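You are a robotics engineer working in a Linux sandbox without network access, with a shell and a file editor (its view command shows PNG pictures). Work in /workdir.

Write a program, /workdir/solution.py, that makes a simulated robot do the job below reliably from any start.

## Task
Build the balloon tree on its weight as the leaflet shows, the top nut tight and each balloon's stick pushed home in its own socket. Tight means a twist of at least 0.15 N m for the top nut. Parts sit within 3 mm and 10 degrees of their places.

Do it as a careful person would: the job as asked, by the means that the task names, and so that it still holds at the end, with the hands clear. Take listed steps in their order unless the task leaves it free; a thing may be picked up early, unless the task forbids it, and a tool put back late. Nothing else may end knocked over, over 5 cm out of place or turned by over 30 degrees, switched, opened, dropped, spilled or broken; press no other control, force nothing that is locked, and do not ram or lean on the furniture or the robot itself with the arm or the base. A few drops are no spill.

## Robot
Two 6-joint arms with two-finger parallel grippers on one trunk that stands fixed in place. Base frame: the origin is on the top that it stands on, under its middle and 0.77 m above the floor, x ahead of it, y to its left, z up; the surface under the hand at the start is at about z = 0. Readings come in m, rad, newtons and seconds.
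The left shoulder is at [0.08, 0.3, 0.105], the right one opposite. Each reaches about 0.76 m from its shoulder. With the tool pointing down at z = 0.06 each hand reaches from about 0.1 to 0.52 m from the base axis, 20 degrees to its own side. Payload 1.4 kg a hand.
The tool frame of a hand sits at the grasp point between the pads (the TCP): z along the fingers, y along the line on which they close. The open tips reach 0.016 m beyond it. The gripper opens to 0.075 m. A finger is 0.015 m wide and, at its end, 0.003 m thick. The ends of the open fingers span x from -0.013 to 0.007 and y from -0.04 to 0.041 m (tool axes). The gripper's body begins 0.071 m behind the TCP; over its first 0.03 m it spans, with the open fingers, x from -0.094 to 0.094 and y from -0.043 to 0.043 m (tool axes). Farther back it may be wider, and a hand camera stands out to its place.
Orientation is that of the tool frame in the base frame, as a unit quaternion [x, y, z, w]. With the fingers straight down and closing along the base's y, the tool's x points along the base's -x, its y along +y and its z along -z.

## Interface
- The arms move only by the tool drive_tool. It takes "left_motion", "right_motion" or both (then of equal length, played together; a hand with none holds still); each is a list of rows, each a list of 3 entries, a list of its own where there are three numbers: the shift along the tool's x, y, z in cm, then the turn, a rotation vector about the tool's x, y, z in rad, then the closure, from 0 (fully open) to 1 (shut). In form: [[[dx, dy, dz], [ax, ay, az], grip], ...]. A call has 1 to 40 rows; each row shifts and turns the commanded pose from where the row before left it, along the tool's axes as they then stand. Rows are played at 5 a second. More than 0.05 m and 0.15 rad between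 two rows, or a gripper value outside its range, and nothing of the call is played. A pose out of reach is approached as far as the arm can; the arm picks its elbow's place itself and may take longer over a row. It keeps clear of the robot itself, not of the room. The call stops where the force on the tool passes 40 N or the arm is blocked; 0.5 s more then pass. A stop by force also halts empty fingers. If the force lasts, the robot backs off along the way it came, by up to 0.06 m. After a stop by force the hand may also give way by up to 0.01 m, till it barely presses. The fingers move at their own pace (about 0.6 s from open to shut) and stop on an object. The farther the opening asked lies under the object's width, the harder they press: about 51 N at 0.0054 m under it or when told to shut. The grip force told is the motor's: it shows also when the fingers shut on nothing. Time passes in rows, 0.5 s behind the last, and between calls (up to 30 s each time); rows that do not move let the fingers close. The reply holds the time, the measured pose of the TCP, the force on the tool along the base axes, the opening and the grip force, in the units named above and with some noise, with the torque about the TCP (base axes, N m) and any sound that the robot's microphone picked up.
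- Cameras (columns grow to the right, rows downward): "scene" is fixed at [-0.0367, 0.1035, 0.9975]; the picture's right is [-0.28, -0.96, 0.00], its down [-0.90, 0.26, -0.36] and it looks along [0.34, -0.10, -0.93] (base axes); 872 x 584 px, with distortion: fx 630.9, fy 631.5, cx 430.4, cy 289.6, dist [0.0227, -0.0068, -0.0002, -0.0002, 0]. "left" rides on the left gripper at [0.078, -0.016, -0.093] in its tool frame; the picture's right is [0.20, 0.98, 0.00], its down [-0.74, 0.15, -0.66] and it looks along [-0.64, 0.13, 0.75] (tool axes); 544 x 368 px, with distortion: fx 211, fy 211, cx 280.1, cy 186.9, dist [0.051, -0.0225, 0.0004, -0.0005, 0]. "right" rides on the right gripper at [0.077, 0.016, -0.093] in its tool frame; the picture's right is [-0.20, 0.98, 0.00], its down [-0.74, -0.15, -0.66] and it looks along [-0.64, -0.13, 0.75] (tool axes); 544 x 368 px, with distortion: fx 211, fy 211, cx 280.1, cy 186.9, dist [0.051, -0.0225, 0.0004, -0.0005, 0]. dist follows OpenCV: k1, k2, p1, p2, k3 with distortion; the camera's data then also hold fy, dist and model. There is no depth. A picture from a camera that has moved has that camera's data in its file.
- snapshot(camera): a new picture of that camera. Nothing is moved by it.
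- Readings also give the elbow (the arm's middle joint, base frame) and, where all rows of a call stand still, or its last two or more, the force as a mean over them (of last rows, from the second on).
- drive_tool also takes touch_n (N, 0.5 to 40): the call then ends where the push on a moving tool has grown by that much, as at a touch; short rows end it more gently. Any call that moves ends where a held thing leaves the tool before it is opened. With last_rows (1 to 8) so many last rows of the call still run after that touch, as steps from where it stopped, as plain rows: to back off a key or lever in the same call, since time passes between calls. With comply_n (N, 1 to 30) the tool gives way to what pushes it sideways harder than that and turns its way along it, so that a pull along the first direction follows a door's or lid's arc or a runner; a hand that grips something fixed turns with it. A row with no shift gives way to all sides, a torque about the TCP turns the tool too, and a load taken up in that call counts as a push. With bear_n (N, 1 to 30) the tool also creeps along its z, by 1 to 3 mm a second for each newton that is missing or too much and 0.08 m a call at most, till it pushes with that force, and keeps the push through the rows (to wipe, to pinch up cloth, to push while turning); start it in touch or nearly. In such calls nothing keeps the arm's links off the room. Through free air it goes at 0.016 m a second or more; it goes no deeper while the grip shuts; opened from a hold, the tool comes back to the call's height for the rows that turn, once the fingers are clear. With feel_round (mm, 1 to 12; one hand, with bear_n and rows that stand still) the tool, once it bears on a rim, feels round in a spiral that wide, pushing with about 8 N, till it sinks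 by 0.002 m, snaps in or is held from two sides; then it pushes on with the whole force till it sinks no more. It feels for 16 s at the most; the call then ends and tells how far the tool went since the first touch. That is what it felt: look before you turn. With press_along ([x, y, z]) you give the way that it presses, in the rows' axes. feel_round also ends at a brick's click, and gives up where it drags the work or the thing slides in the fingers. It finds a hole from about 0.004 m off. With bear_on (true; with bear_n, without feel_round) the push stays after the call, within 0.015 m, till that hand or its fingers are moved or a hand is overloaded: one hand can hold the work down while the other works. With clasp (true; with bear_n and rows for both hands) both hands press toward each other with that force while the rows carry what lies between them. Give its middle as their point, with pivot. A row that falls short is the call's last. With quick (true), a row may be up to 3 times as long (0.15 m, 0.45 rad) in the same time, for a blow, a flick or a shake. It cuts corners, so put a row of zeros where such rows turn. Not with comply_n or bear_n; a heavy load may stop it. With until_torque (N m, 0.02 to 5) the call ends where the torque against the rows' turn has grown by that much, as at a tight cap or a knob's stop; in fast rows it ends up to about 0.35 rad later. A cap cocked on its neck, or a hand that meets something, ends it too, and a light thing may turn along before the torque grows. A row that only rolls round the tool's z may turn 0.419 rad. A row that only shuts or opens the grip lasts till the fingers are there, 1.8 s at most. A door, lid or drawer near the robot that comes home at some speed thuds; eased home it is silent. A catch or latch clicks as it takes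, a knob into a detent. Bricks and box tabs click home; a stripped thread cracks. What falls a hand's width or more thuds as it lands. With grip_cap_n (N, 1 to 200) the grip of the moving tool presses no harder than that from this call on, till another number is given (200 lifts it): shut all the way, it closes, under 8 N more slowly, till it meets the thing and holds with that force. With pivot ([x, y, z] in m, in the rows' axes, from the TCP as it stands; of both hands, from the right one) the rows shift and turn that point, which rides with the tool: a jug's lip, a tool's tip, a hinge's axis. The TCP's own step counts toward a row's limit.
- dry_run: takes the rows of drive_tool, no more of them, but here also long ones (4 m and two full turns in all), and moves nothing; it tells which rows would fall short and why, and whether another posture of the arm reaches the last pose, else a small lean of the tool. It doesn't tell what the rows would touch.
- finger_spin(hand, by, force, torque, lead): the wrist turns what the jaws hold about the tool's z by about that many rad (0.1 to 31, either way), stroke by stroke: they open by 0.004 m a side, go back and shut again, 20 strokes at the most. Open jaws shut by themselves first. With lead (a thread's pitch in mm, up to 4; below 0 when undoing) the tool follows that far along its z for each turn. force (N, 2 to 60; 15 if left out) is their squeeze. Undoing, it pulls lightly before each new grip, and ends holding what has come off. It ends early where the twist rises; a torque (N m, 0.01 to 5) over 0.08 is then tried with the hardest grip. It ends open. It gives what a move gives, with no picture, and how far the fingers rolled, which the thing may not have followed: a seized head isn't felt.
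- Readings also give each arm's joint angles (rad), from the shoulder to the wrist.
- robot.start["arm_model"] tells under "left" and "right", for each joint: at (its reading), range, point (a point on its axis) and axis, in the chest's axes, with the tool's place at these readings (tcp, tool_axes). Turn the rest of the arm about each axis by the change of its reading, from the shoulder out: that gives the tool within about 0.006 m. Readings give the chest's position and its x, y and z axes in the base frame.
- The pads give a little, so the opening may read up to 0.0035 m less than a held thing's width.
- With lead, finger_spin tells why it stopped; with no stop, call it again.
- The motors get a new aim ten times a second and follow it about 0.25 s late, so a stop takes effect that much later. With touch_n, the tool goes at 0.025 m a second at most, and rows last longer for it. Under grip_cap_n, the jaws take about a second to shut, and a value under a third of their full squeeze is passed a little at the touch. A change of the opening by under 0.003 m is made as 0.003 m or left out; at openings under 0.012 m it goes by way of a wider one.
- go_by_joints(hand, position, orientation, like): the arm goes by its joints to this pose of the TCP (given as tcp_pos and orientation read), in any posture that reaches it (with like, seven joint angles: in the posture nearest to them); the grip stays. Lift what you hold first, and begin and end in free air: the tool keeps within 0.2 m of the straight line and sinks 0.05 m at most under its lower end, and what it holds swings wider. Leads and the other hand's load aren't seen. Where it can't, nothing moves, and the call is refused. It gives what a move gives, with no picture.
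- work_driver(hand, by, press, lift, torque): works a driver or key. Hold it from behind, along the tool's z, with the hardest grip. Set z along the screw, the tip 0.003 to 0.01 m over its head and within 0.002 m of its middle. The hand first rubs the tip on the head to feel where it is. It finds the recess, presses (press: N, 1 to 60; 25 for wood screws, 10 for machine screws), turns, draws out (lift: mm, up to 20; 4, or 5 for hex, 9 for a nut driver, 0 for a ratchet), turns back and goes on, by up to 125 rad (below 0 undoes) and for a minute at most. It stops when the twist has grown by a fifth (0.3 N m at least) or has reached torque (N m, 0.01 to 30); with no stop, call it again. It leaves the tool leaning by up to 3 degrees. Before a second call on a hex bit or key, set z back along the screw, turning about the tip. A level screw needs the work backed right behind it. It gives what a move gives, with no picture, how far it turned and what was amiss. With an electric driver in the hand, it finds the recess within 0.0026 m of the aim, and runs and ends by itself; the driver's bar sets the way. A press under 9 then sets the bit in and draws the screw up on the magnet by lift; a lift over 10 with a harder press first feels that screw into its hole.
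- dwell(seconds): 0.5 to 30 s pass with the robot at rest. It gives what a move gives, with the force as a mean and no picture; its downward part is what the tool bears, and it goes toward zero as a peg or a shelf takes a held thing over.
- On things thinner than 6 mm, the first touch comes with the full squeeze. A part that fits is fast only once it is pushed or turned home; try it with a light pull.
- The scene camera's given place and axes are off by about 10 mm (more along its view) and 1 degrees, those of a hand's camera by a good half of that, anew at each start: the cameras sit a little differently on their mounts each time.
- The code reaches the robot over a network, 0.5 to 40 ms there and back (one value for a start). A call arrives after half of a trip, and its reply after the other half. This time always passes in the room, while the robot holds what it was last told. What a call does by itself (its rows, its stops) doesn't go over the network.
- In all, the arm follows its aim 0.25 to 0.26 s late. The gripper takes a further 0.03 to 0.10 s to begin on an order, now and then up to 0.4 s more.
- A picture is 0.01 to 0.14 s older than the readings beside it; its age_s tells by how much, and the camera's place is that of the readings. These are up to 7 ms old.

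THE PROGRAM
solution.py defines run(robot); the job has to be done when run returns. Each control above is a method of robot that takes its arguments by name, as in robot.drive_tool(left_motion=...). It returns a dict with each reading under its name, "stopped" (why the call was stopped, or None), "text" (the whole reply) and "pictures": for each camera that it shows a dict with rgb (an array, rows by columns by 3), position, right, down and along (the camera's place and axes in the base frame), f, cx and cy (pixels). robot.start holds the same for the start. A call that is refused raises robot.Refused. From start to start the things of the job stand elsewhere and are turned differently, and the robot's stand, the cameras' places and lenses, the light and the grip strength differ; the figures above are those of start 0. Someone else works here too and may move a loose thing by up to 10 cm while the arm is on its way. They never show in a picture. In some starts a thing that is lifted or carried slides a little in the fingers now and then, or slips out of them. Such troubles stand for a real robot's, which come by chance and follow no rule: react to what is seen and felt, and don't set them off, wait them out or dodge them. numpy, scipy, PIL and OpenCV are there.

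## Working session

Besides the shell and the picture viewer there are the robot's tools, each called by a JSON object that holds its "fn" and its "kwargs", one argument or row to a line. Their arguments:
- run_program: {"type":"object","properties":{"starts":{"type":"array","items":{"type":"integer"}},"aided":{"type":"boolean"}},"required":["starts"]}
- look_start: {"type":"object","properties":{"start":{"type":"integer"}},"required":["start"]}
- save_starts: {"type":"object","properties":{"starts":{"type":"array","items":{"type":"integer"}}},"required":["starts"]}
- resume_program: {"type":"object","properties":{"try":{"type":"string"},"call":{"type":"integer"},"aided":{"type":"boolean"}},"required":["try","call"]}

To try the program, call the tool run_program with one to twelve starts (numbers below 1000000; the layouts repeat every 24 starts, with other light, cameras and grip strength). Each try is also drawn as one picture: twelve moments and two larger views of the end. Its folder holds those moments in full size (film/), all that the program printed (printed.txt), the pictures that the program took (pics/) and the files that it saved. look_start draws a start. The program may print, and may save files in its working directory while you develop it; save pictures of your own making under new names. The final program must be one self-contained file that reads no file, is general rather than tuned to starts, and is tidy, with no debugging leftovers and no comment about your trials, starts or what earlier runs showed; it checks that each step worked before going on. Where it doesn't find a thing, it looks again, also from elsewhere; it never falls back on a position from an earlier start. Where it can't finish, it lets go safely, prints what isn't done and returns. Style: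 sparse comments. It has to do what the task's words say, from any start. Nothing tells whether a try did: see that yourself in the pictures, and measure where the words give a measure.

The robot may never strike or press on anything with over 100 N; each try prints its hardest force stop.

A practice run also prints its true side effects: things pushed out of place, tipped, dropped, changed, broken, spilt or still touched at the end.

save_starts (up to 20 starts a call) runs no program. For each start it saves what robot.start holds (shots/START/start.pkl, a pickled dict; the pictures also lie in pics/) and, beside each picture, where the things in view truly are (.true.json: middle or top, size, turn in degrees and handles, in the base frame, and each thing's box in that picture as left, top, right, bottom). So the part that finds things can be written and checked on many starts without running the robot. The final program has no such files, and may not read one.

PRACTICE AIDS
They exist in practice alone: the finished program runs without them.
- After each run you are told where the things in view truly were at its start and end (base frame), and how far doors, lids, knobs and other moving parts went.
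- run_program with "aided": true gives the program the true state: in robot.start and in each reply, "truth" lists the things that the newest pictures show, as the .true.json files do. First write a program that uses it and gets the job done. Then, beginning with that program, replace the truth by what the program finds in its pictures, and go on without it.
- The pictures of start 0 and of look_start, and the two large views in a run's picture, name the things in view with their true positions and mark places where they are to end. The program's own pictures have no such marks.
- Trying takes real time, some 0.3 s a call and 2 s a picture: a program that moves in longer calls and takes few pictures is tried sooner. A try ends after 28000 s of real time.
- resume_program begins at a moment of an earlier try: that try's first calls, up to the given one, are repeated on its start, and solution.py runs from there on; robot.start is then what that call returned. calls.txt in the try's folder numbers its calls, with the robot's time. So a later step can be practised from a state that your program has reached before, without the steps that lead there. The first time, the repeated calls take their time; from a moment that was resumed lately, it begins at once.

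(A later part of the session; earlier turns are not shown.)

```bash
cd /workdir && cat src/k_job.py src/i_plan.py
```

```text
# ---------------------------------------------------------------- handling things

TIP = np.array([0.001, 0, 0.016])
GRIPPED = np.array([0.0015, 0.0005, 0.0015, 0.03, 0.07, 0.04])
SLIDE = np.array([0.001, 0.0003, 0.001, 0.015, 0.04, 0.02])
NUDGED = np.diag(np.square([0.001, 0.001, 0, 0, 0, 0.012]))


def in_hand_doubt(T, sigma):
    """Covariance of a held thing's pose, from spreads along the tool's axes about the TCP."""
    A = adjoint(inv(T))
    return A @ np.diag(np.square(sigma)) @ A.T


def midway_poses(hand, n=7000):
    """Poses that the tool can take up between the arms."""
    spots = RNG.uniform([0.2, -0.32, 0.08], [0.48, 0.32, 0.34], (n, 3))
    tools = pose(attitudes_of_tool(hand, spots.mean(0), n), spots)
    q, within = ik(hand, tools)
    return tools[within & (posture_margin(q) > 0.15)]


MIDWAY = {hand: midway_poses(hand) for hand in HANDS}


class Handler(Watcher):
    """Takes things, carries them and lets them go."""

    def take_options(self, hand, thing, leeway, extra=()):
        """Rated grasps, each with the pose to take the thing at. A balloon may be taken askew: the closing fingers turn it."""
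        room, at, found = self.room(hand, (OTHER[hand], thing), laden=False), self.where(thing), {}
        room.bodies += extra
        for skew in (0, 0.2, -0.2, 0.4, -0.4)[:5 if thing.kind in BALLOONS else 1]:
            candidates = grasps(thing.kind) if skew or not leeway else [grasp.widened(-4 * leeway) for grasp in grasps(thing.kind)]
            options = rated(room, at @ symmetries(thing.kind), candidates, partial(taking, graze=2 * leeway), leeway, skew)
            for grasp, (ease, T) in options.items():
                if ease - abs(skew) > found.get(grasp, [-9])[0] and (not skew or grasp.turned(inv(at) @ T).opens_round(thing.shape)):
                    found[grasp] = ease - abs(skew), T
        return found

    def reach(self, hand, T):
        self.travel(hand, self.room(hand).solve(T)[0])

    def grip(self, hand, thing, grasp, S, cameras, squeeze=200):
        """From in front of the thing: look, go in and shut the fingers. S is the symmetry under which the grasp is meant."""
        for back in np.arange(0, grasp.approach - 0.01, APPROACH / 2)[::-1]:
            if thing in self.look(cameras, [thing]):
                raise Setback('the %s is not where it was' % thing.kind)
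            self.glide(hand, backed(self.where(thing) @ S @ grasp.G, back))
        miss = self.servo(hand, self.where(thing) @ S @ grasp.G, within=0.0012, lever=0.035, tries=2)
        meant = max(symmetries(thing.kind), key=lambda X: np.sum(X * S))
        skew = norm(rlog(meant[:3, :3].T @ S[:3, :3]))
        if miss > 0.007 or not -0.0045 < self.set_gap(hand, 0, grip_cap_n=squeeze) - grasp.width < 0.004 + 0.015 * skew:
            thing.sure = False
            self.set_gap(hand, grasp.opening, grip_cap_n=200)
            self.retreat(hand, grasp.approach - APPROACH / 2)
            raise Setback('the fingers did not shut on the %s' % thing.kind)
        T = inv(self.tool(hand)) @ self.where(thing)
        spot = T @ meant @ grasp.spot
        axis = spot[:3, 2] * [1, 0, 1]
        side = np.sign(spot[1, 1]) * EY if thing.shape.fold and grasp.name in ('body', 'rod', 'faces') else spot[:3, 1]
        T = pose(frame(axis, np.cross(side, axis)), spot[:3, 3] * [1, 0, 1]) @ inv(spot) @ T
        if thing.kind == 'sleeve' and T[2, 2] > 0:
            T = T @ pose(rx(PI))
        self.world.reset(thing, hand, T, in_hand_doubt(T, GRIPPED) + np.diag([0, 0, 0, 0, 0, (0.6 * skew) ** 2]))

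    def take(self, hand, thing, grasp, T, squeeze=200):
        S = inv(self.where(thing)) @ T
        self.shunned[hand].append(T @ grasp.G)
        self.make_room(hand, [tool for tool, _, _ in taking(T, grasp.G, grasp)])
        self.set_free_gap(hand, grasp.opening)
        self.reach(hand, backed(T @ grasp.G, grasp.approach))
        self.grip(hand, thing, grasp, S, [hand], squeeze)
        self.shunned[hand].pop()

    def fetch(self, hand, thing, grasp, T):
        """Pick a part up. A peg is drawn from its hole with a light grip: cocked, it would take the board along."""
        foot = apply(T, [0, 0, thing.shape.corners[:, 2].min()])
        slab = next((slab for slab in (self.block, self.board) if floor_height(foot, [(slab.shape, slab.T)]) > 0), None)
        stuck_in = slab and foot[2] < slab.shape.corners[:, 2].max() - 0.008 and T[2, 2] > 0.95
        self.take(hand, thing, grasp, T, 6 if stuck_in else 200)
        start = self.tool(hand)
        risen = self.draw_out(hand, apply(inv(start), foot), slab.shape.corners[:, 2].max() - foot[2]) if stuck_in else True
        try:
            if risen:
                self.glide(hand, shifted(start, LIFT * EZ), 0.005)
                self.set_gap(hand, 0, grip_cap_n=200)
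                if slab:
                    self.world.loosen(slab, 4 * NUDGED)
                self.check_load(hand, [hand])
        finally:
            weighed_down = self.arms[hand].gap > 0.002 and (self.tool(hand) - start)[2, 3] < LIFT - 0.01
            if not risen or stuck_in and weighed_down and (slab.seen < 20 or slab.agreement < 0.3):
                self.glide(hand, start, 0.004)
                self.release(hand, grasp.opening)
                self.retreat(hand, grasp.approach)
                self.world.loosen(slab, 9 * NUDGED)
                self.shunned[hand].append(start)
                thing.sure = slab.sure = False
                raise Setback('the %s is jammed in the %s' % (thing.kind, slab.kind))

    def draw_out(self, hand, foot, depth):
        """Raise the tool in short steps that keep a point of it upright over a hole; true if it gets above the hole's depth."""
        start, risen, strain = self.tool(hand), 0, 0.007
        for _ in range(12):
            self.servo(hand, shifted(start, (risen + 0.005) * EZ), foot, EZ, 0, 0.04, 1, 1, strain)
            before, risen = risen, (apply(self.tool(hand), foot) - apply(start, foot))[2]
            if risen > depth - 0.005:
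                return True
            strain = min(strain + 0.004 * (risen < before + 0.001), 0.025)
        return False

    def check_load(self, hand, cameras, shots=()):
        """See how the thing lies in the fingers now: as before, slid a little, or in a quite different way."""
        thing = self.held(hand)
        if self.arms[hand].gap > 0.002:
            shots, before, fits = [*shots, *map(self.snap, cameras)], self.world.memo(), []
            for toll, scale, T in self.slips(hand, shots):
                self.world.recall(before)
                if T is None:
                    self.world.loosen(thing, in_hand_doubt(thing.T, scale * SLIDE))
                else:
                    self.world.reset(thing, hand, T, in_hand_doubt(T, scale * GRIPPED))
                lost = self.study(shots, [thing])
                T = self.where(thing)
                worth = thing.agreement + overlap(thing.kind, T, shots) - toll - 9 * (thing in lost)
                if thing.kind == 'bow':
                    worth += 0.5 * peg_score(T, T[None], shots, self.bodies((*HANDS, thing)))[0]
                fits.append((worth, lost, self.world.memo(), thing.agreement))
                if thing.seen < 25 or thing.agreement > 0.35 and len(shots) < 2:
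                    break
            _, lost, memo, thing.agreement = max(fits, key=lambda fit: fit[0])
            self.world.recall(memo)
            if thing not in self.heed(lost):
                return
        thing.sure = False
        raise Setback('the %s is not in the fingers as it was' % thing.kind)

    def slips(self, hand, shots):
        """Yields ways in which the held thing may lie: (toll, spread, new pose in the tool's frame or None)."""
        thing, tool, n = self.held(hand), self.tool(hand), 25
        kind, T, others = thing.kind, thing.T, self.bodies((*HANDS, thing))
        toll = 0.04 if kind in BALLOONS else 0.1
        yield 0, 1, None
        if kind == 'bow' and len(shots) > 1:
            yield 0.07, 1, inv(self.tool(hand)) @ fit_peg(self.where(thing), shots, others)
        yield toll, 5, None
        if len(shots) > 1:
            slid = tool @ pose(ry(np.linspace(-0.55, 0.55, n)), RNG.normal(size=(n, 3)) * [0.003, 0, 0.003]) @ T
            best = max((settle(kind, guess, shots, others, LOOSE / 2) for guess in slid), key=lambda fit: fit[1])[0]
            yield toll, 1, inv(tool) @ best
            for worth, best, _ in [] if kind in BALLOONS else fit_at(kind, apply(tool @ T, heart_of(kind)), shots, others)[:1]:
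                if worth > 0.75:
                    yield 0.17, 1, inv(tool) @ best

    def release(self, hand, gap, parent=None):
        self.play(hand, [self.arms[hand].q])
        self.world.attach(self.held(hand), parent, self.stances())
        self.set_gap(hand, gap)

    def retreat(self, hand, distance=APPROACH):
        room, T = self.room(hand), self.tool(hand)
        ends = [backed(T, distance * share) for share in (1, 0.66, 0.4)]
        self.glide(hand, next((end for end in ends if room.solve(end)[1] > 0.02), ends[-1]))

    def holding(self, hand):
        """The grasp that the hand truly has."""
        thing = self.held(hand)
        return Grasp('held', np.eye(4), round(self.arms[hand].gap + 0.001, 4), 0, inv(thing.T)).led_in(thing.shape)

    def matches(self, thing, giver, firsts, seconds):
        """Yields pairs of rated grasps, the first by the giver, that fit on the thing together, with poses in which both arms reach."""
        turns, room = symmetries(thing.kind), self.room(OTHER[giver])
        pairs = [(a, b, S) for a in firsts for b in seconds for S in turns[::max(len(turns) // 8, 1)]]
        worth = np.array([firsts[a] + seconds[b] for a, b, _ in pairs])
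        some = np.argsort(-worth - 1.5 * RNG.random(len(pairs)))[:1000]
        pairs = [(a, b.turned(S)) for a, b, S in (pairs[k] for k in some)]
        apart = hand_room(giver, pairs)
        for k in np.argsort(-worth[some] - 30 * np.minimum(apart, 0.012) - 0.2 * RNG.random(len(some))):
            if apart[k] > 0.004:
                T = MIDWAY[giver] @ inv(pairs[k][0].G)
                T = T[room.solve(T @ pairs[k][1].G)[1] > 0.15]
                if len(T):
                    yield *pairs[k], T

    def meeting(self, thing, giver, first, second, T):
        """The best of these poses of the thing for passing it from the giver's grasp to the other hand's, or None."""
        holds = {giver: first, OTHER[giver]: second}
        rooms = {hand: self.room(hand, (*HANDS, thing), g.opening, False) for hand, g in holds.items()}
        T, B = T[:250], shape_beads(thing.shape)
        ease = np.min([ease_of(rooms[hand], [(backed(T @ g.G, back), g.opening, 0.015) for back in (0, g.approach)])
                       for hand, g in holds.items()], 0)
        ease[clearance_of(apply(T, B[:, :3]), B[:, 3], rooms[giver].bodies) < 0.025] = -1
        order = np.flatnonzero(ease > 0)
        for k in order[np.argsort(apply(T[order], heart_of(thing.kind)[None])[:, 0, 2] - ease[order])][:12]:
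            at, off = ({hand: rooms[hand].solve(backed(T[k] @ g.G, far * g.approach))[0] for hand, g in holds.items()} for far in (0, 1))
            if min(rooms[hand].apart(mine[hand], rooms[OTHER[hand]], theirs[OTHER[hand]])
                   for hand in HANDS for mine, theirs in ((at, at), (at, off), (off, at))) > 0.03:
                return T[k]
        return None

    def hand_over(self, giver, grasp, T):
        thing, taker, hold = self.held(giver), OTHER[giver], self.holding(giver)
        self.make_room(giver, [T @ hold.G])
        self.reach(giver, T @ hold.G)
        self.check_load(giver, [giver])
        self.set_free_gap(taker, grasp.opening)
        self.reach(taker, backed(self.where(thing) @ grasp.G, grasp.approach))
        self.check_load(giver, HANDS)
        self.grip(taker, thing, grasp, np.eye(4), HANDS)
        self.set_gap(giver, hold.opening)
        self.retreat(giver, hold.approach)
        self.check_load(taker, HANDS)

    def set_down(self, hand, keep_off=()):
        """Lay what the hand holds on a free part of the table, as low as it goes."""
        thing, n = self.held(hand), 3000
        room = self.room(hand, (OTHER[hand],))
        spots = RNG.uniform([0.12, 0, 0], [0.48, 0.52, 0], (n, 3)) * [1, 1 if hand == 'left' else -1, 1]
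        tools = pose(attitudes_of_tool(hand, [0.35, 0.3 if hand == 'left' else -0.3, 0], n), spots)
        B = np.vstack([room.beads, tool_beads(hand, self.holding(hand).opening)])
        tools[:, 2, 3] = 0.002 - (apply(tools, B[:, :3])[..., 2] - B[:, 3]).min(1)
        tools = tools[np.all([room.solve(T)[1] > 0.1 for T in (tools, shifted(tools, LIFT * EZ), backed(tools, APPROACH))], 0)]
        heights = apply(tools @ thing.T, heart_of(thing.kind)[None])[:, 0, 2]
        for T in tools[np.argsort(heights)]:
            P = apply(T @ thing.T, shape_beads(thing.shape)[:, :3])
            if (clearance_of(P, 0, room.bodies + list(keep_off), False) > 0.035
                    and room.clearance(room.solve(shifted(T, 0.02 * EZ))[0])[0] > 0.02):
                self.make_room(hand, [T])
                self.reach(hand, shifted(T, LIFT * EZ))
                self.glide(hand, T, 0.004)
                self.release(hand, self.holding(hand).opening)
                self.retreat(hand)
                thing.sure = False
                return
        raise Setback('there is no room to lay the %s down' % thing.kind)

    def brace_poses(self, hand, point, keep_off):
        """Poses, in the weight's frame, in which the shut fingertips stand on its deck; best first."""
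        n, W = 12000, self.weight.T
        R = attitudes_of_tool(hand, W[:3, 3], n)
        R = R[R[:, 2, 2] < -0.5]
        spots = apply(W, np.c_[RNG.uniform(-1, 1, (len(R), 2)) * [0.056, 0.061], np.full(len(R), DECK)])
        tools = pose(R, spots - R @ TIP)[norm(spots - W[:3, 3]) > 0.055]
        room = self.room(hand, (OTHER[hand],), gap=0)
        room.bodies += keep_off
        ease = ease_of(room, [(shifted(tools, 0.012 * EZ), 0, 0.006), (shifted(backed(tools, 0.03), 0.012 * EZ), 0, 0.01)])
        x, y, z = apply(inv(tools @ self.world.mount[hand]), point[None])[:, 0].T
        worth = ease + 0.1 * ((np.abs(x) < z) & (y > -0.75 * z) & (y < 0.2 * z)) - 0.4 * tools[:, 2, 2]
        order = np.flatnonzero(ease > 0)
        return inv(W) @ tools[order[np.argsort(-worth[order])]]

    def brace(self, hand, G, force):
        """Hold the weight down with the fingertips."""
        self.set_free_gap(hand, 0.003)
        self.reach(hand, shifted(backed(self.weight.T @ G, 0.03), 0.012 * EZ))
        self.look([hand])
        self.glide(hand, shifted(self.weight.T @ G, 0.012 * EZ))
        self.glide(hand, self.weight.T @ G, 0.003)
        self.lean(hand, -force * EZ)

    def lean(self, hand, force):
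        """Build up a force at the tool, from where it stands."""
        arm = self.arms[hand]
        effort = force @ jacobian(hand, self.posture(hand))[:3]
        goal = arm.q + effort * (1 / STIFFNESS + np.r_[0, FLEX])
        return self.play(hand, np.linspace(arm.aim, goal, 2 + int(np.abs(goal - arm.aim).max() / 0.03))[1:])


# ---------------------------------------------------------------- choosing grasps

APPROACH, LIFT, HOVER = 0.045, 0.035, 0.012


def symmetries(kind, any_spin=False):
    n = 16 if any_spin else SHAPES[kind].fold or 24
    turns = pose(rz(np.arange(n) * 2 * PI / n))
    return np.concatenate([turns, turns @ pose(rx(PI))]) if kind == 'sleeve' else turns


class Grasp:
    """G is the tool's pose in the thing's frame; the pads meet the thing at the origin of its frame 'spot'."""

    def __init__(self, name, spot, width, merit, G, slack=0.016, approach=APPROACH):
        self.name, self.spot, self.width, self.merit, self.G, self.slack = name, spot, width, merit, G, slack
        self.opening, self.approach = width + slack, approach

    def turned(self, S):
        return Grasp(self.name, S @ self.spot, self.width, self.merit, S @ self.G, self.slack, self.approach)

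    def widened(self, more):
        return Grasp(self.name, self.spot, self.width, self.merit, self.G, self.slack + more, self.approach)

    def room_round(self, shape, backs):
        """How near the open hand gets to the thing when it is drawn back by these distances."""
        B, way = tool_beads('left', self.opening), np.array([backed(self.G, back) for back in backs])
        return clearance_of(apply(way, B[:, :3]), B[:, 3], [(shape, np.eye(4))], False)

    def opens_round(self, shape):
        return self.room_round(shape, (0, 0.012, 0.03)).min() > 0.002

    def led_in(self, shape):
        """The same grasp, approached from where the thing is no longer between the fingers."""
        backs = APPROACH * np.array([1, 1.5, 2])
        self.approach = backs[np.argmax(np.r_[self.room_round(shape, backs[:2]) > self.slack / 2 + 0.002, True])]
        return self


def pinches(name, width, merit, heights, azimuths=(0,), depths=(0.002, 0.009), at=np.eye(4)):
    """Grasps across the z axis of a frame, from all sides."""
    return [Grasp(name, spot, width, merit - 12 * depth, spot @ pose(ry(PI + pitch)) @ pose(None, [0.002, 0, -depth]))
            for z in heights for azimuth in azimuths for spot in [at @ pose(rz(azimuth), [0, 0, z])]
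            for pitch in np.arange(-15, 15) * PI / 15 for depth in depths]


def grasps(kind):
    shape = SHAPES[kind]
    if hasattr(shape, 'grasps'):
        return shape.grasps
    if kind in BALLOONS:
        found = [grasp.widened(0.006) for grasp in pinches('body', 0.032, 0.3, [BELLY[kind] - 0.002], depths=(0.003,))]
        found += pinches('stick', 0.006, 0, (0.032, 0.041), np.arange(8) * PI / 8, (0.005, 0.0115))
        found += pinches('stick', 0.006, -0.2, (0.012, 0.022), np.arange(-1, 2) * PI / 12, (0.0115,))
    elif kind in SOCKETS:
        found = pinches('socket', 0.0142, 0, [-0.0075], np.arange(4) * PI / 2, (0.004, 0.009), SOCKETS[kind][0])
        found += pinches('body', 0.028, 0.2, [0.01]) if kind == 'hub2' else []
        found += pinches('faces', HUB, -0.2, [0], (0, PI), (0.005, 0.01), pose(rx(PI / 2), [0, 0, HUB / 2]))
    elif kind == 'bow':
        found = pinches('dome', 0.039, 0, [0.008], np.arange(4) * PI / 8, (0.004, 0.01))
        found += pinches('peg', 0.006, -0.2, [-0.0075], np.arange(4) * PI / 8, (0.0105,))
    elif kind == 'weight':
        found = pinches('rod', 0.0098, 0, (0.07, 0.085, 0.1), np.arange(4) * PI / 2, (-0.003,))
    else:
        width, length, off = (0.022, SLEEVE, 0.004) if kind == 'sleeve' else (0.0254, NUT, 0.009)
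        found = pinches('body', width, 0, [0]) + pinches('body', width, -12 * off, (-off, off))
        found += [g for g in pinches('faces', length, -0.4, [0], (0, PI), (0.008,), pose(rx(PI / 2))) if g.G[1, 2] > 0.99]
    G, B = np.array([g.G for g in found]), np.array([tool_beads('left', g.width) for g in found])
    fits = clearance_of(apply(G, B[..., :3]), B[..., 3], [(shape, np.eye(4))], False) > -0.0015
    shape.grasps = [grasp.led_in(shape) for grasp, ok in zip(found, fits) if ok and grasp.opens_round(shape)]
    return shape.grasps


def backed(T, distance):
    return T @ pose(None, [0, 0, -distance])


def raised(T, distance):
    return T @ pose(None, [0, 0, distance])


def ease_of(room, stages, leeway=0.0):
    """How comfortable runs of tool poses are, or -1; each stage is (poses, opening, clearance needed)."""
    solved = [room.solve(Ts) for Ts, _, _ in stages]
    margin = np.min([m for _, m in solved], 0) - 0.1 + 20 * leeway
    steady = np.max([np.abs(q - solved[0][0]).max(-1) for q, _ in solved], 0) < 1.1
    mishaps = room.mishaps(stages[0][0])
    spare = np.where((margin > 0) & steady & (mishaps < 2), 0.008, -1)
    for (q, _), (_, gap, need) in zip(solved, stages):
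        i = np.flatnonzero(spare > 0)
        spare[i] = np.minimum(spare[i], room.clearance(q[i], tool_beads(room.hand, gap)) - need + leeway)
    return np.where(spare > 0, (np.sqrt(np.clip(margin, 0, 0.3)) + 4 * np.sqrt(np.abs(spare))) / (1 + 3 * mishaps), -1)


def rated(room, poses, candidates, stages, leeway=0.0, skew=0.0):
    """For each grasp that works at one of the thing's poses, turned by skew about the pads: (ease, the best such pose)."""
    out = {}
    for sizes in {(grasp.width, grasp.approach) for grasp in candidates}:
        group = [grasp for grasp in candidates if (grasp.width, grasp.approach) == sizes]
        pads = (poses[:, None] @ np.array([grasp.spot for grasp in group]))[..., :3, 3]
        T = pose(rz(skew), pads - pads @ rz(skew).T) @ poses[:, None]
        G = np.tile([grasp.G for grasp in group], (len(poses), 1, 1))
        ease = ease_of(room, stages(T.reshape(-1, 4, 4), G, group[0]), leeway).reshape(len(poses), -1)
        out.update({g: (e.max() + g.merit, T[e.argmax(), k]) for k, (g, e) in enumerate(zip(group, ease.T)) if e.max() >= 0})
    return out


def taking(T, G, grasp, graze=0.0):
    """The stages of picking a thing up; the fingertips may graze what it lies on."""
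    tools = T @ G
    way_in = [(backed(tools, share * grasp.approach), grasp.opening, need) for share, need in ((0.22, 0.003), (0.5, 0.004), (1, 0.006))]
    return [(shifted(tools, graze * EZ), grasp.opening, 0.0015), *way_in, (shifted(tools, LIFT * EZ), grasp.width, 0.003)]


def hand_room(hand, pairs):
    """For pairs of grasps, the first by this hand: how near the hands get while either comes or goes."""
    room = np.ones(len(pairs))
    for mover, order in ((hand, 1), (OTHER[hand], -1)):
        for widths in {(a.width, b.width) for a, b in pairs}:
            i = [k for k, (a, b) in enumerate(pairs) if (a.width, b.width) == widths and room[k] > 0]
            if i:
                moving, still = zip(*(pairs[k][::order] for k in i))
                T = inv(np.array([g.G for g in still])) @ np.array([g.G for g in moving])
                bodies = hand_bodies(np.eye(4), still[0].width)
                for gap, back in ((moving[0].width, 0), *((moving[0].opening, back) for back in (0, 0.012, 0.03))):
                    B = tool_beads(mover, gap)
                    room[i] = np.minimum(room[i], clearance_of(apply(backed(T, back), B[:, :3]), B[:, 3], bodies, False))
    return room


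class Place:
    """Where a part belongs in the weight's frame, and how far above that (along its z) it starts to go in."""

    def __init__(self, step, name, kind, T, depth, host=None, rest=0.0):
        self.step, self.name, self.kind, self.T, self.depth, self.host, self.rest = step, name, kind, T, depth, host, rest
        self.body = SHAPES[kind], T

    def putting(self, T, G, grasp):
        tools, free = raised(T, self.rest) @ G, grasp.width + 0.008
        return [(tools, free, 0.002), (raised(T, (self.rest + self.depth) / 2) @ G, grasp.width, 0.003),
                (raised(T, self.depth + HOVER) @ G, grasp.width, 0.006), (backed(tools, 0.03), free, 0.003)]

    def access(self, filled, n=70):
        """Some ways for a hand to put the part here when those places are filled: (grasp, pose) pairs."""
        bodies, found = [(SHAPES['weight'], np.eye(4))] + [place.body for place in filled], []
        pairs = [(grasp, self.T @ S) for grasp in grasps(self.kind) for S in symmetries(self.kind)]
        for width in {grasp.width for grasp in grasps(self.kind)}:
            group = [pair for pair in pairs if pair[0].width == width]
            group = [group[k] for k in RNG.permutation(len(group))[:900]]
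            T, G, fit = np.array([T for _, T in group]), np.array([g.G for g, _ in group]), np.arange(len(group))
            for tools, gap, need in self.putting(T, G, group[0][0]):
                B = tool_beads('left', gap)
                fit = fit[clearance_of(apply(tools[fit], B[:, :3]), B[:, 3], bodies) > need] if len(fit) else fit
            found += [group[k] for k in fit[:n]]
        return found


def leaflet_steps():
    """The places in the order of the leaflet; the weight's front is its -y side."""
    low, high, plug = DECK + SLEEVE, DECK + 2 * SLEEVE + HUB, 0.018

    def on_rod(step, name, kind, bottom, rest=0.0):
        T = pose(None, [0, 0, bottom - SHAPES[kind].corners[:, 2].min()])
        return Place(step, name, kind, T, ROD_TOP - bottom, rest=rest)

    def balloon(step, name, kind, host, k):
        mouth = host.T @ SOCKETS[host.kind][k]
        return Place(step, name, kind, raised(pose(swing(EZ, mouth[:3, 2]), mouth[:3, 3]), 0.0012 - plug), plug, host)

    four, two = on_rod(3, 'four-socket hub', 'hub4', low), on_rod(5, 'two-socket hub', 'hub2', high)
    return [on_rod(2, 'lower sleeve', 'sleeve', DECK), Place(2, 'bow', 'bow', pose(None, BOW_HOLE), PEG), four,
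            on_rod(4, 'upper sleeve', 'sleeve', low + HUB), two, on_rod(6, 'top nut', 'nut', high + HUB, 0.0072),
            Place(7, 'star', 'star', pose(None, [0, 0, high + HUB + NUT - plug]), plug),
            balloon(7, 'right purple heart', 'purple', two, 0), balloon(7, 'left purple heart', 'purple', two, 1),
            balloon(8, 'right teal balloon', 'teal', four, 0), balloon(8, 'left teal balloon', 'teal', four, 1),
            balloon(8, 'left pink heart', 'pink', four, 2), balloon(8, 'right pink heart', 'pink', four, 3)]


PLACES = leaflet_steps()
TOP_NUT = PLACES[5]
```

```bash
cd /workdir && cat src/m_build.py src/n_run.py
```

```text
# ---------------------------------------------------------------- building the tree

SEATED_ON = np.diag(np.square([0.0005, 0.0005, 0.002, 0.02, 0.02, 0.05]))
STROKE = 1.7
PATIENCE = 50


class Builder(Planner):

    def __init__(self, robot):
        super().__init__(robot)
        self.stood = self.tight = self.done = False
        self.handovers = 0

    def stand_weight(self):
        """Drag the weight by its rod to where the tree can be built."""
        weight, goal = self.weight, self.best_stand()
        parts = [(thing.shape, thing.T) for thing in self.tree() if thing is not weight]
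        free = [g for g in grasps('weight') for B in [tool_beads('left', g.opening)]
                if clearance_of(apply(g.G, B[:, :3]), B[:, 3], parts) > 0.003]
        for _ in range(5):
            W, options = weight.T, []
            if not free or not differ('weight', W, goal, 0.008, 0.07):
                break
            for share in (1, 0.8, 0.6, 0.45, 0.3):
                way = [blend(W, goal, s) for s in np.linspace(0, share, 6)]

                def dragging(T, G, grasp):
                    return taking(T, G, grasp)[:-1] + [(at @ G, grasp.opening, 0.008) for at in way[1:]] + [
                        (backed(way[-1] @ G, grasp.approach - 0.015), grasp.opening, 0.008)]

                options = [(ease - 3 * grasp.spot[2, 3], hand, grasp) for hand in HANDS for grasp, ease in eases(rated(
                    self.room(hand, (OTHER[hand], weight)), W[None], free, dragging)).items()]
                if options:
                    break
            if not options:
                break
            _, hand, grasp = max(options, key=lambda option: option[0])
            self.make_room(hand, [at @ grasp.G for at in way])
            self.take(hand, weight, grasp, W)
            try:
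                self.glide(hand, way[-1] @ inv(weight.T), 0.004, force=4 * EZ, about=weight.T)
            finally:
                self.release(hand, grasp.opening)
                T = pose(rz(heading(weight.T[:3, 0])), apply(weight.T, grasp.spot[:3, 3]) * [1, 1, 0])
                self.world.reset(weight, None, T, np.diag(np.square([0.005, 0.005, 0, 0, 0, 0.06])))
            self.retreat(hand, grasp.approach)
            self.look([hand, 'scene'])
        self.stood = True

    def offset(self, thing, place, S, aside=np.zeros(3)):
        """How far the thing's lower end lies beside its way in, and how far above its seat."""
        D = inv(self.site(place) @ S) @ self.where(thing)
        bottom = thing.shape.corners[:, 2].min()
        return norm((apply(D, [0, 0, bottom]) - aside)[:2]), D[2, 3]

    def measure(self, hand, place, S, afresh):
        """See the held thing over its place from two sides; gives the cameras that go on watching."""
        thing, other, room = self.held(hand), OTHER[hand], self.room(hand)
        seat, grasp, stubby = self.site(place) @ S, self.holding(hand), thing.kind == 'bow'
        keep_off = [(thing.shape, seat)] + [body for tool, _, _ in place.putting(seat, grasp.G, grasp) for body in arm_bodies(
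            room.stand @ links(hand, room.solve(tool)[0]), grasp.opening)]
        point = apply(raised(seat, place.depth + HOVER / 2 + stubby * PEG / 2), [0, 0, thing.shape.corners[:, 2].min()])
        shots = []
        for _ in range(2 + afresh):
            if self.observe(other, point, [shot.C[:3, 3] for shot in shots], keep_off, axis=seat[:3, 2], level=stubby):
                shots.append(self.snap(other))
        self.world.loosen(self.weight, NUDGED)
        self.check_load(hand, [hand], shots)
        return HANDS if shots else [hand]

    def line_up(self, hand, place, S, cameras):
        """Bring the thing to just over its place."""
        thing = self.held(hand)
        tip = [0, 0, thing.shape.corners[:, 2].min()]
        for attempt, up in enumerate((0.004, 0.003, 0.003)):
            goal = raised(self.site(place) @ S, place.depth + up)
            if attempt == 0:
                self.glide(hand, goal @ inv(thing.T), 0.004)
            self.servo(hand, goal @ inv(thing.T), apply(thing.T, tip), goal[:3, 2], 0.0007, 0.016, 5)
            if thing in self.look(cameras, [thing]):
                raise Setback('the %s is not in the fingers as it was' % thing.kind)
            if self.offset(thing, place, S)[0] < 0.0007:
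                break

    def feel_in(self, hand, place, S, mouth):
        """Enter a mouth in short steps. Where they meet its rim, the thing is lifted off and aimed anew, in a widening spiral."""
        thing, seat = self.held(hand), self.site(place) @ S
        tip, aside, misses, rise, before = apply(thing.T, [0, 0, thing.shape.corners[:, 2].min()]), np.zeros(3), 0, 0, 0
        for step in range(22):
            beside, height = self.offset(thing, place, S, aside)
            if beside > 0.005 or height < max(mouth - 0.006, place.rest + 0.0012):
                return beside < 0.005
            aimed, stalled = beside < 0.0008 + 0.00004 * step, rise < 0 and before - 0.001 < height < mouth + 0.002
            misses += stalled and aimed
            aside = rz(2.4 * misses) @ EX * 0.0005 * np.sqrt(max(misses - 1, 0))
            if stalled and (not aimed or misses % 3 == 0):
                rise = 0.002
            else:
                rise = -0.003 if aimed or height < mouth + 0.0005 else 0
            self.servo(hand, seat @ pose(None, aside + EZ * (height + rise)) @ inv(thing.T), tip, seat[:3, 2], 0, 0.016, 1, 1)
            before = height
        return False

    def sink(self, hand, place, S, up, jiggles):
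        """Lower the thing along its way to so far above its seat, jiggling it if it catches."""
        thing, seat = self.held(hand), self.site(place) @ S
        self.glide(hand, raised(seat, up - 0.001) @ inv(thing.T), 0.002 if up > place.depth - 0.02 else 0.005)
        for reach in (0.001, 0.0016, 0.0022)[:jiggles]:
            height = self.offset(thing, place, S)[1]
            if height < up + 0.003:
                break
            a = np.arange(1, 21) * PI / 5
            shifts = np.c_[np.cos(a), np.sin(a), 0 * a] * (reach * np.minimum(np.minimum(a, a[-1] - a) / 1.5, 1))[:, None]
            path = raised(seat, height - 0.006) @ pose(rz(30 * reach * np.sin(0.75 * a)), shifts) @ inv(thing.T)
            self.follow(hand, self.room(hand).solve(path)[0])
            self.glide(hand, raised(seat, max(up - 0.001, height - 0.012)) @ inv(thing.T), 0.002)
        return self.offset(thing, place, S)[1] < up + 0.003

    def slide_home(self, hand, place, S, cameras):
        thing = self.held(hand)
        mouths = (place.depth, place.depth - (ROD_TOP - SHOULDER))[:1 + (thing.kind == 'sleeve')]
        if not all(self.feel_in(hand, place, S, mouth) for mouth in mouths):
            return False
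        for up in sorted({max(place.depth - down, place.rest) for down in (0.018, 1)}, reverse=True):
            if not self.sink(hand, place, S, up, 3 if thing.kind in ON_ROD else 1):
                return False
        if place is not TOP_NUT:
            seat = self.site(place) @ S
            self.glide(hand, raised(seat, -0.002) @ inv(thing.T), force=-4 * seat[:3, 2])
            self.play(hand, [self.arms[hand].q])
        self.world.loosen(self.weight, NUDGED)
        self.check_load(hand, cameras)
        beside, height = self.offset(thing, place, S)
        return beside < 0.003 and -0.004 < height - place.rest < {'bow': 0.004, **dict.fromkeys(BALLOONS, 0.0025)}.get(thing.kind, 0.0022)

    def put(self, hand, place):
        thing, grasp = self.held(hand), self.holding(hand)
        T = self.put_options(hand, place, [grasp], leeway=0.003)[grasp][1]
        S, tools = inv(self.site(place)) @ T, [stage[0] for stage in place.putting(T, grasp.G, grasp)]
        self.make_room(hand, tools)
        self.reach(hand, tools[2])
        for attempt in range(3):
            cameras = self.measure(hand, place, S, attempt > 0)
            before, grasp = grasp, self.holding(hand)
            turned = norm(rlog((before.G @ thing.T)[:3, :3]))
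            if turned > 0.3 or not self.put_options(hand, place, [grasp], leeway=0.005):
                raise Setback('the %s has slid in the fingers' % thing.kind)
            seated = False
            try:
                self.line_up(hand, place, S, cameras)
                seated = self.slide_home(hand, place, S, cameras)
            finally:
                if not seated:
                    self.glide(hand, raised(self.site(place) @ S, place.depth + HOVER) @ inv(thing.T), 0.004)
                    self.world.loosen(self.weight, 4 * NUDGED)
            if seated:
                break
        else:
            self.shunned[hand].append(tools[0])
            thing.sure = False
            raise Setback('the %s does not go in' % place.name)
        seat = inv(self.weight.T) @ raised(self.site(place) @ (S if thing.kind in SUNK else np.eye(4)), place.rest)
        self.release(hand, grasp.width + 0.008)
        self.world.reset(thing, self.weight, seat, SEATED_ON)
        self.placed[place] = thing
        self.retreat(hand, 0.03)
        self.world.loosen(self.weight, NUDGED)
        self.look(cameras, [thing])

    def turn_nut(self, hand, tilt, roll):
        """Roll the hand about the nut; gives the twist that the wrist reads at the end."""
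        here = over_nut(hand, self.weight.T, np.zeros(1), tilt)[0]
        start = heading(here[:3, :3].T @ self.tool(hand)[:3, 0])
        tools = over_nut(hand, self.weight.T, np.linspace(start, roll, int(abs(roll - start) / 0.12) + 2)[1:], tilt)
        reading = self.follow(hand, self.room(hand).solve(tools)[0])
        if reading['stopped'] or norm(self.tool(hand)[:3, 0] - tools[-1, :3, 0]) > 0.4:
            raise Setback('the %s hand was held up at the nut' % hand)
        return reading[hand + '_wrist_torque'][2]

    def tighten(self, hand, idle):
        """Wind the arm up against the nut; true if the nut bears the twist."""
        arm = self.arms[hand]
        self.set_gap(hand, 0, grip_cap_n=40)
        step, borne = np.linalg.solve(jacobian(hand, self.posture(hand)), [0, 0, 0, 0, 0, -0.02]), []
        for _ in range(16):
            borne.append(self.play(hand, [arm.aim + step])[hand + '_wrist_torque'][2] - idle)
            if len(borne) > 1 and min(borne[-2:]) > 0.24:
                break
        self.play(hand, [arm.q])
        return min(borne[-2:]) > 0.24

    def screwing_stance(self):
        """The hand that turns the nut, its tilt, and where the other one holds the weight down meanwhile."""
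        nut, W, rolls = self.placed[TOP_NUT], self.weight.T, np.linspace(-STROKE, STROKE + 0.3, 9)
        rooms = {hand: self.room(hand, (OTHER[hand], nut), 0.04) for hand in HANDS}
        for gap, tilt, hand in product((0.022, 0.012), np.arange(0, 0.16, 0.02), HANDS):
            room, other = rooms[hand], rooms[OTHER[hand]]
            stroke, margin = room.solve(over_nut(hand, W, rolls, tilt))
            if margin.min() > 0.02 and room.clearance(stroke).min() > 0:
                sweep = [body for q in stroke for body in arm_bodies(room.stand @ links(hand, q), 0.04)]
                for G in self.brace_poses(other.hand, self.where(nut)[:3, 3], sweep)[:60]:
                    at = other.solve(W @ G)[0]
                    if all(min(room.apart(q, other, at), other.apart(at, room, q)) > gap for q in stroke):
                        return hand, tilt, G
        raise Setback('the nut cannot be turned here')

    def screw_nut(self):
        nut, (hand, tilt, G) = self.placed[TOP_NUT], self.screwing_stance()
        other, above = OTHER[hand], shifted(over_nut(hand, self.weight.T, np.zeros(1), tilt + 0.2)[0], 0.035 * EZ)
        self.travel(hand, PARK)
        try:
            self.brace(other, G, 12)
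            self.set_free_gap(hand, 0.04)
            self.reach(hand, above)
            self.look([hand])
            self.glide(hand, over_nut(hand, self.weight.T, np.zeros(1), tilt)[0], 0.004)
            self.tight = self.run_nut(hand, tilt)
        finally:
            self.set_gap(hand, 0.04, grip_cap_n=200)
            self.lean(other, np.zeros(3))
            if not self.tight:
                self.shunned[other] += [self.tool(other)] * 2
        self.turn_nut(hand, tilt, 0)
        self.glide(hand, above)
        self.glide(other, shifted(self.tool(other), 0.012 * EZ))
        self.retreat(other, 0.03)
        for thing in self.parts(SOCKETS):
            self.world.loosen(thing, np.diag(np.square([0, 0, 0, 0, 0, 0.06])))
        self.world.loosen(nut, SEATED_ON)
        self.look(HANDS)
        self.tight &= self.offset(nut, TOP_NUT, np.eye(4))[1] < 0.003
        if not self.tight:
            raise Setback('the nut is not tight')

    def run_nut(self, hand, tilt):
        """Screw the nut down stroke by stroke, with a grip that slips before the thread is overloaded."""
        nut, idle = self.placed[TOP_NUT], [0.1]
        for _ in range(20):
            self.turn_nut(hand, tilt, -STROKE)
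            self.servo(hand, over_nut(hand, self.weight.T, np.array([-STROKE]), tilt)[0], within=0.001, tries=2)
            if abs(self.set_gap(hand, 0, grip_cap_n=20) - 0.025) > 0.003:
                raise Setback('the fingers did not shut on the nut')
            for roll in np.linspace(-STROKE, STROKE, 2 if nut.T[2, 3] > TOP_NUT.T[2, 3] + 0.003 else 5)[1:]:
                twist_read = self.turn_nut(hand, tilt, roll)
                if twist_read < np.median(idle) + 0.08:
                    idle.append(twist_read)
                elif self.tighten(hand, np.median(idle)):
                    nut.T = pose(nut.T[:3, :3], TOP_NUT.T[:3, 3])
                    return True
                else:
                    break
            self.set_gap(hand, 0.04)
            nut.T = shifted(nut.T, -min(0.0006, nut.T[2, 3] - TOP_NUT.T[2, 3]) * EZ)
        return False

    def inspect(self, place):
        """Look closely at a part of the tree; if it isn't in its place, it counts as missing."""
        thing, shots = self.placed[place], []
        for _ in range(2):
            shots += self.close_up(apply(self.where(thing), heart_of(thing.kind)), shots)
        self.world.loosen(self.weight, NUDGED)
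        self.world.loosen(thing, np.diag(np.square([0.001, 0.001, 0.003, 0.04, 0.04, 0.3])))
        if thing in self.heed(self.study(shots, [thing])):
            del self.placed[place]
            self.lose(thing)
            raise Setback('the %s is not in its place' % place.name)
        thing.sure = True

    def look_over(self):
        shots = []
        for hand in HANDS:
            if self.observe(hand, apply(self.weight.T, [0, 0, 0.13]), [shot.C[:3, 3] for shot in shots]):
                shots.append(self.snap(hand))
            self.travel(hand, PARK)
        self.heed(self.study(shots + [self.snap('scene')], []))
        self.done = all(thing.sure for thing in self.placed.values())

    def set_aside(self, wanted, part, hand, grasp, T):
        if not part.sure:
            return self.examine(part)
        self.fetch(hand, part, grasp, T)
        self.set_down(hand, [(WEIGHT_ROOM, pose(None, thing.T[:3, 3] * [1, 1, 0])) for thing in [self.weight, *wanted]])

    def advance(self):
        """Do the next thing that the leaflet asks for."""
        held = [thing for thing in self.parts() if thing.parent in HANDS]
        if not held:
            self.handovers = 0
            self.look(['scene'])
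            for slab in (self.block, self.board):
                if not slab.sure:
                    self.locate(slab)
            for place, thing in self.placed.items():
                if not thing.sure:
                    return self.inspect(place)
        if not self.stood and not held:
            return self.stand_weight()
        if TOP_NUT in self.placed and not self.tight:
            return self.screw_nut()
        places = self.open_places()
        if not places:
            return self.look_over()
        things = held or [thing for thing in self.parts({place.kind for place in places}) if thing.parent is None]
        if not things:
            raise Setback('the %s cannot be found' % places[0].name)
        unsure = [thing for thing in things if not thing.sure and not held]
        if unsure:
            return self.examine(unsure[0])
        plan = self.handovers < 5 and self.choose(places, things, EFFORTS[:2])
        obstacle = not plan and not held and self.in_the_way(places, things)
        if obstacle:
            return self.set_aside(things, *obstacle)
        plan = plan or self.handovers < 5 and self.choose(places, things, EFFORTS[2:])
        awkward = not plan and not held and (self.any_take(things, 0.002) or self.any_take(things, 0.004))
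        if awkward:
            return self.set_aside(things, *awkward)
        if not plan:
            things[0].sure = False
            raise Setback('no way was found to bring the %s in' % ' or the '.join(place.name for place in places))
        place, thing, hand, grasp, T, handover = plan
        if not held:
            self.fetch(hand, thing, grasp, T)
        elif handover:
            self.handovers += 1
            self.hand_over(hand, *handover)
        else:
            self.put(hand, place)

    def recover(self):
        """After a setback: unload the arms, and find out how things stand."""
        for hand in HANDS:
            self.relax(hand)
            if self.held(hand) and self.arms[hand].gap < 0.002:
                self.lose(self.held(hand))
        if self.locate(self.weight):
            self.stood = False
        for hand in HANDS:
            if self.held(hand) and not self.held(hand).sure:
                self.set_down(hand)
        if self.missing() and not any(map(self.held, HANDS)):
            self.take_stock()

    def build(self):
        troubled, patience, placed = False, PATIENCE, 0
        while not self.done and patience > 0:
            try:
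                if troubled:
                    self.recover()
                troubled, patience = False, patience - 1
                self.advance()
            except (Setback, self.robot.Refused) as trouble:
                print('Setback:', trouble)
                troubled, patience = True, patience - 3
            if len(self.placed) > placed:
                patience, placed = PATIENCE, len(self.placed)

    def stand_down(self):
        """Lay down what is held, and take the hands away."""
        for hand in HANDS:
            try:
                if self.held(hand):
                    self.set_down(hand)
                self.travel(hand, PARK)
            except (Setback, self.robot.Refused) as trouble:
                print('Setback:', trouble)

    def undone(self):
        return [place.name for place in PLACES if place not in self.placed] + ['tightening of the nut'] * (not self.tight)


def run(robot):
    job = Builder(robot)
    try:
        job.survey()
    except (Setback, robot.Refused) as trouble:
        print('Setback:', trouble)
    else:
        job.build()
    job.stand_down()
    print('Not done: %s.' % ', '.join(job.undone()) if job.undone() else 'The balloon tree is built.')
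```

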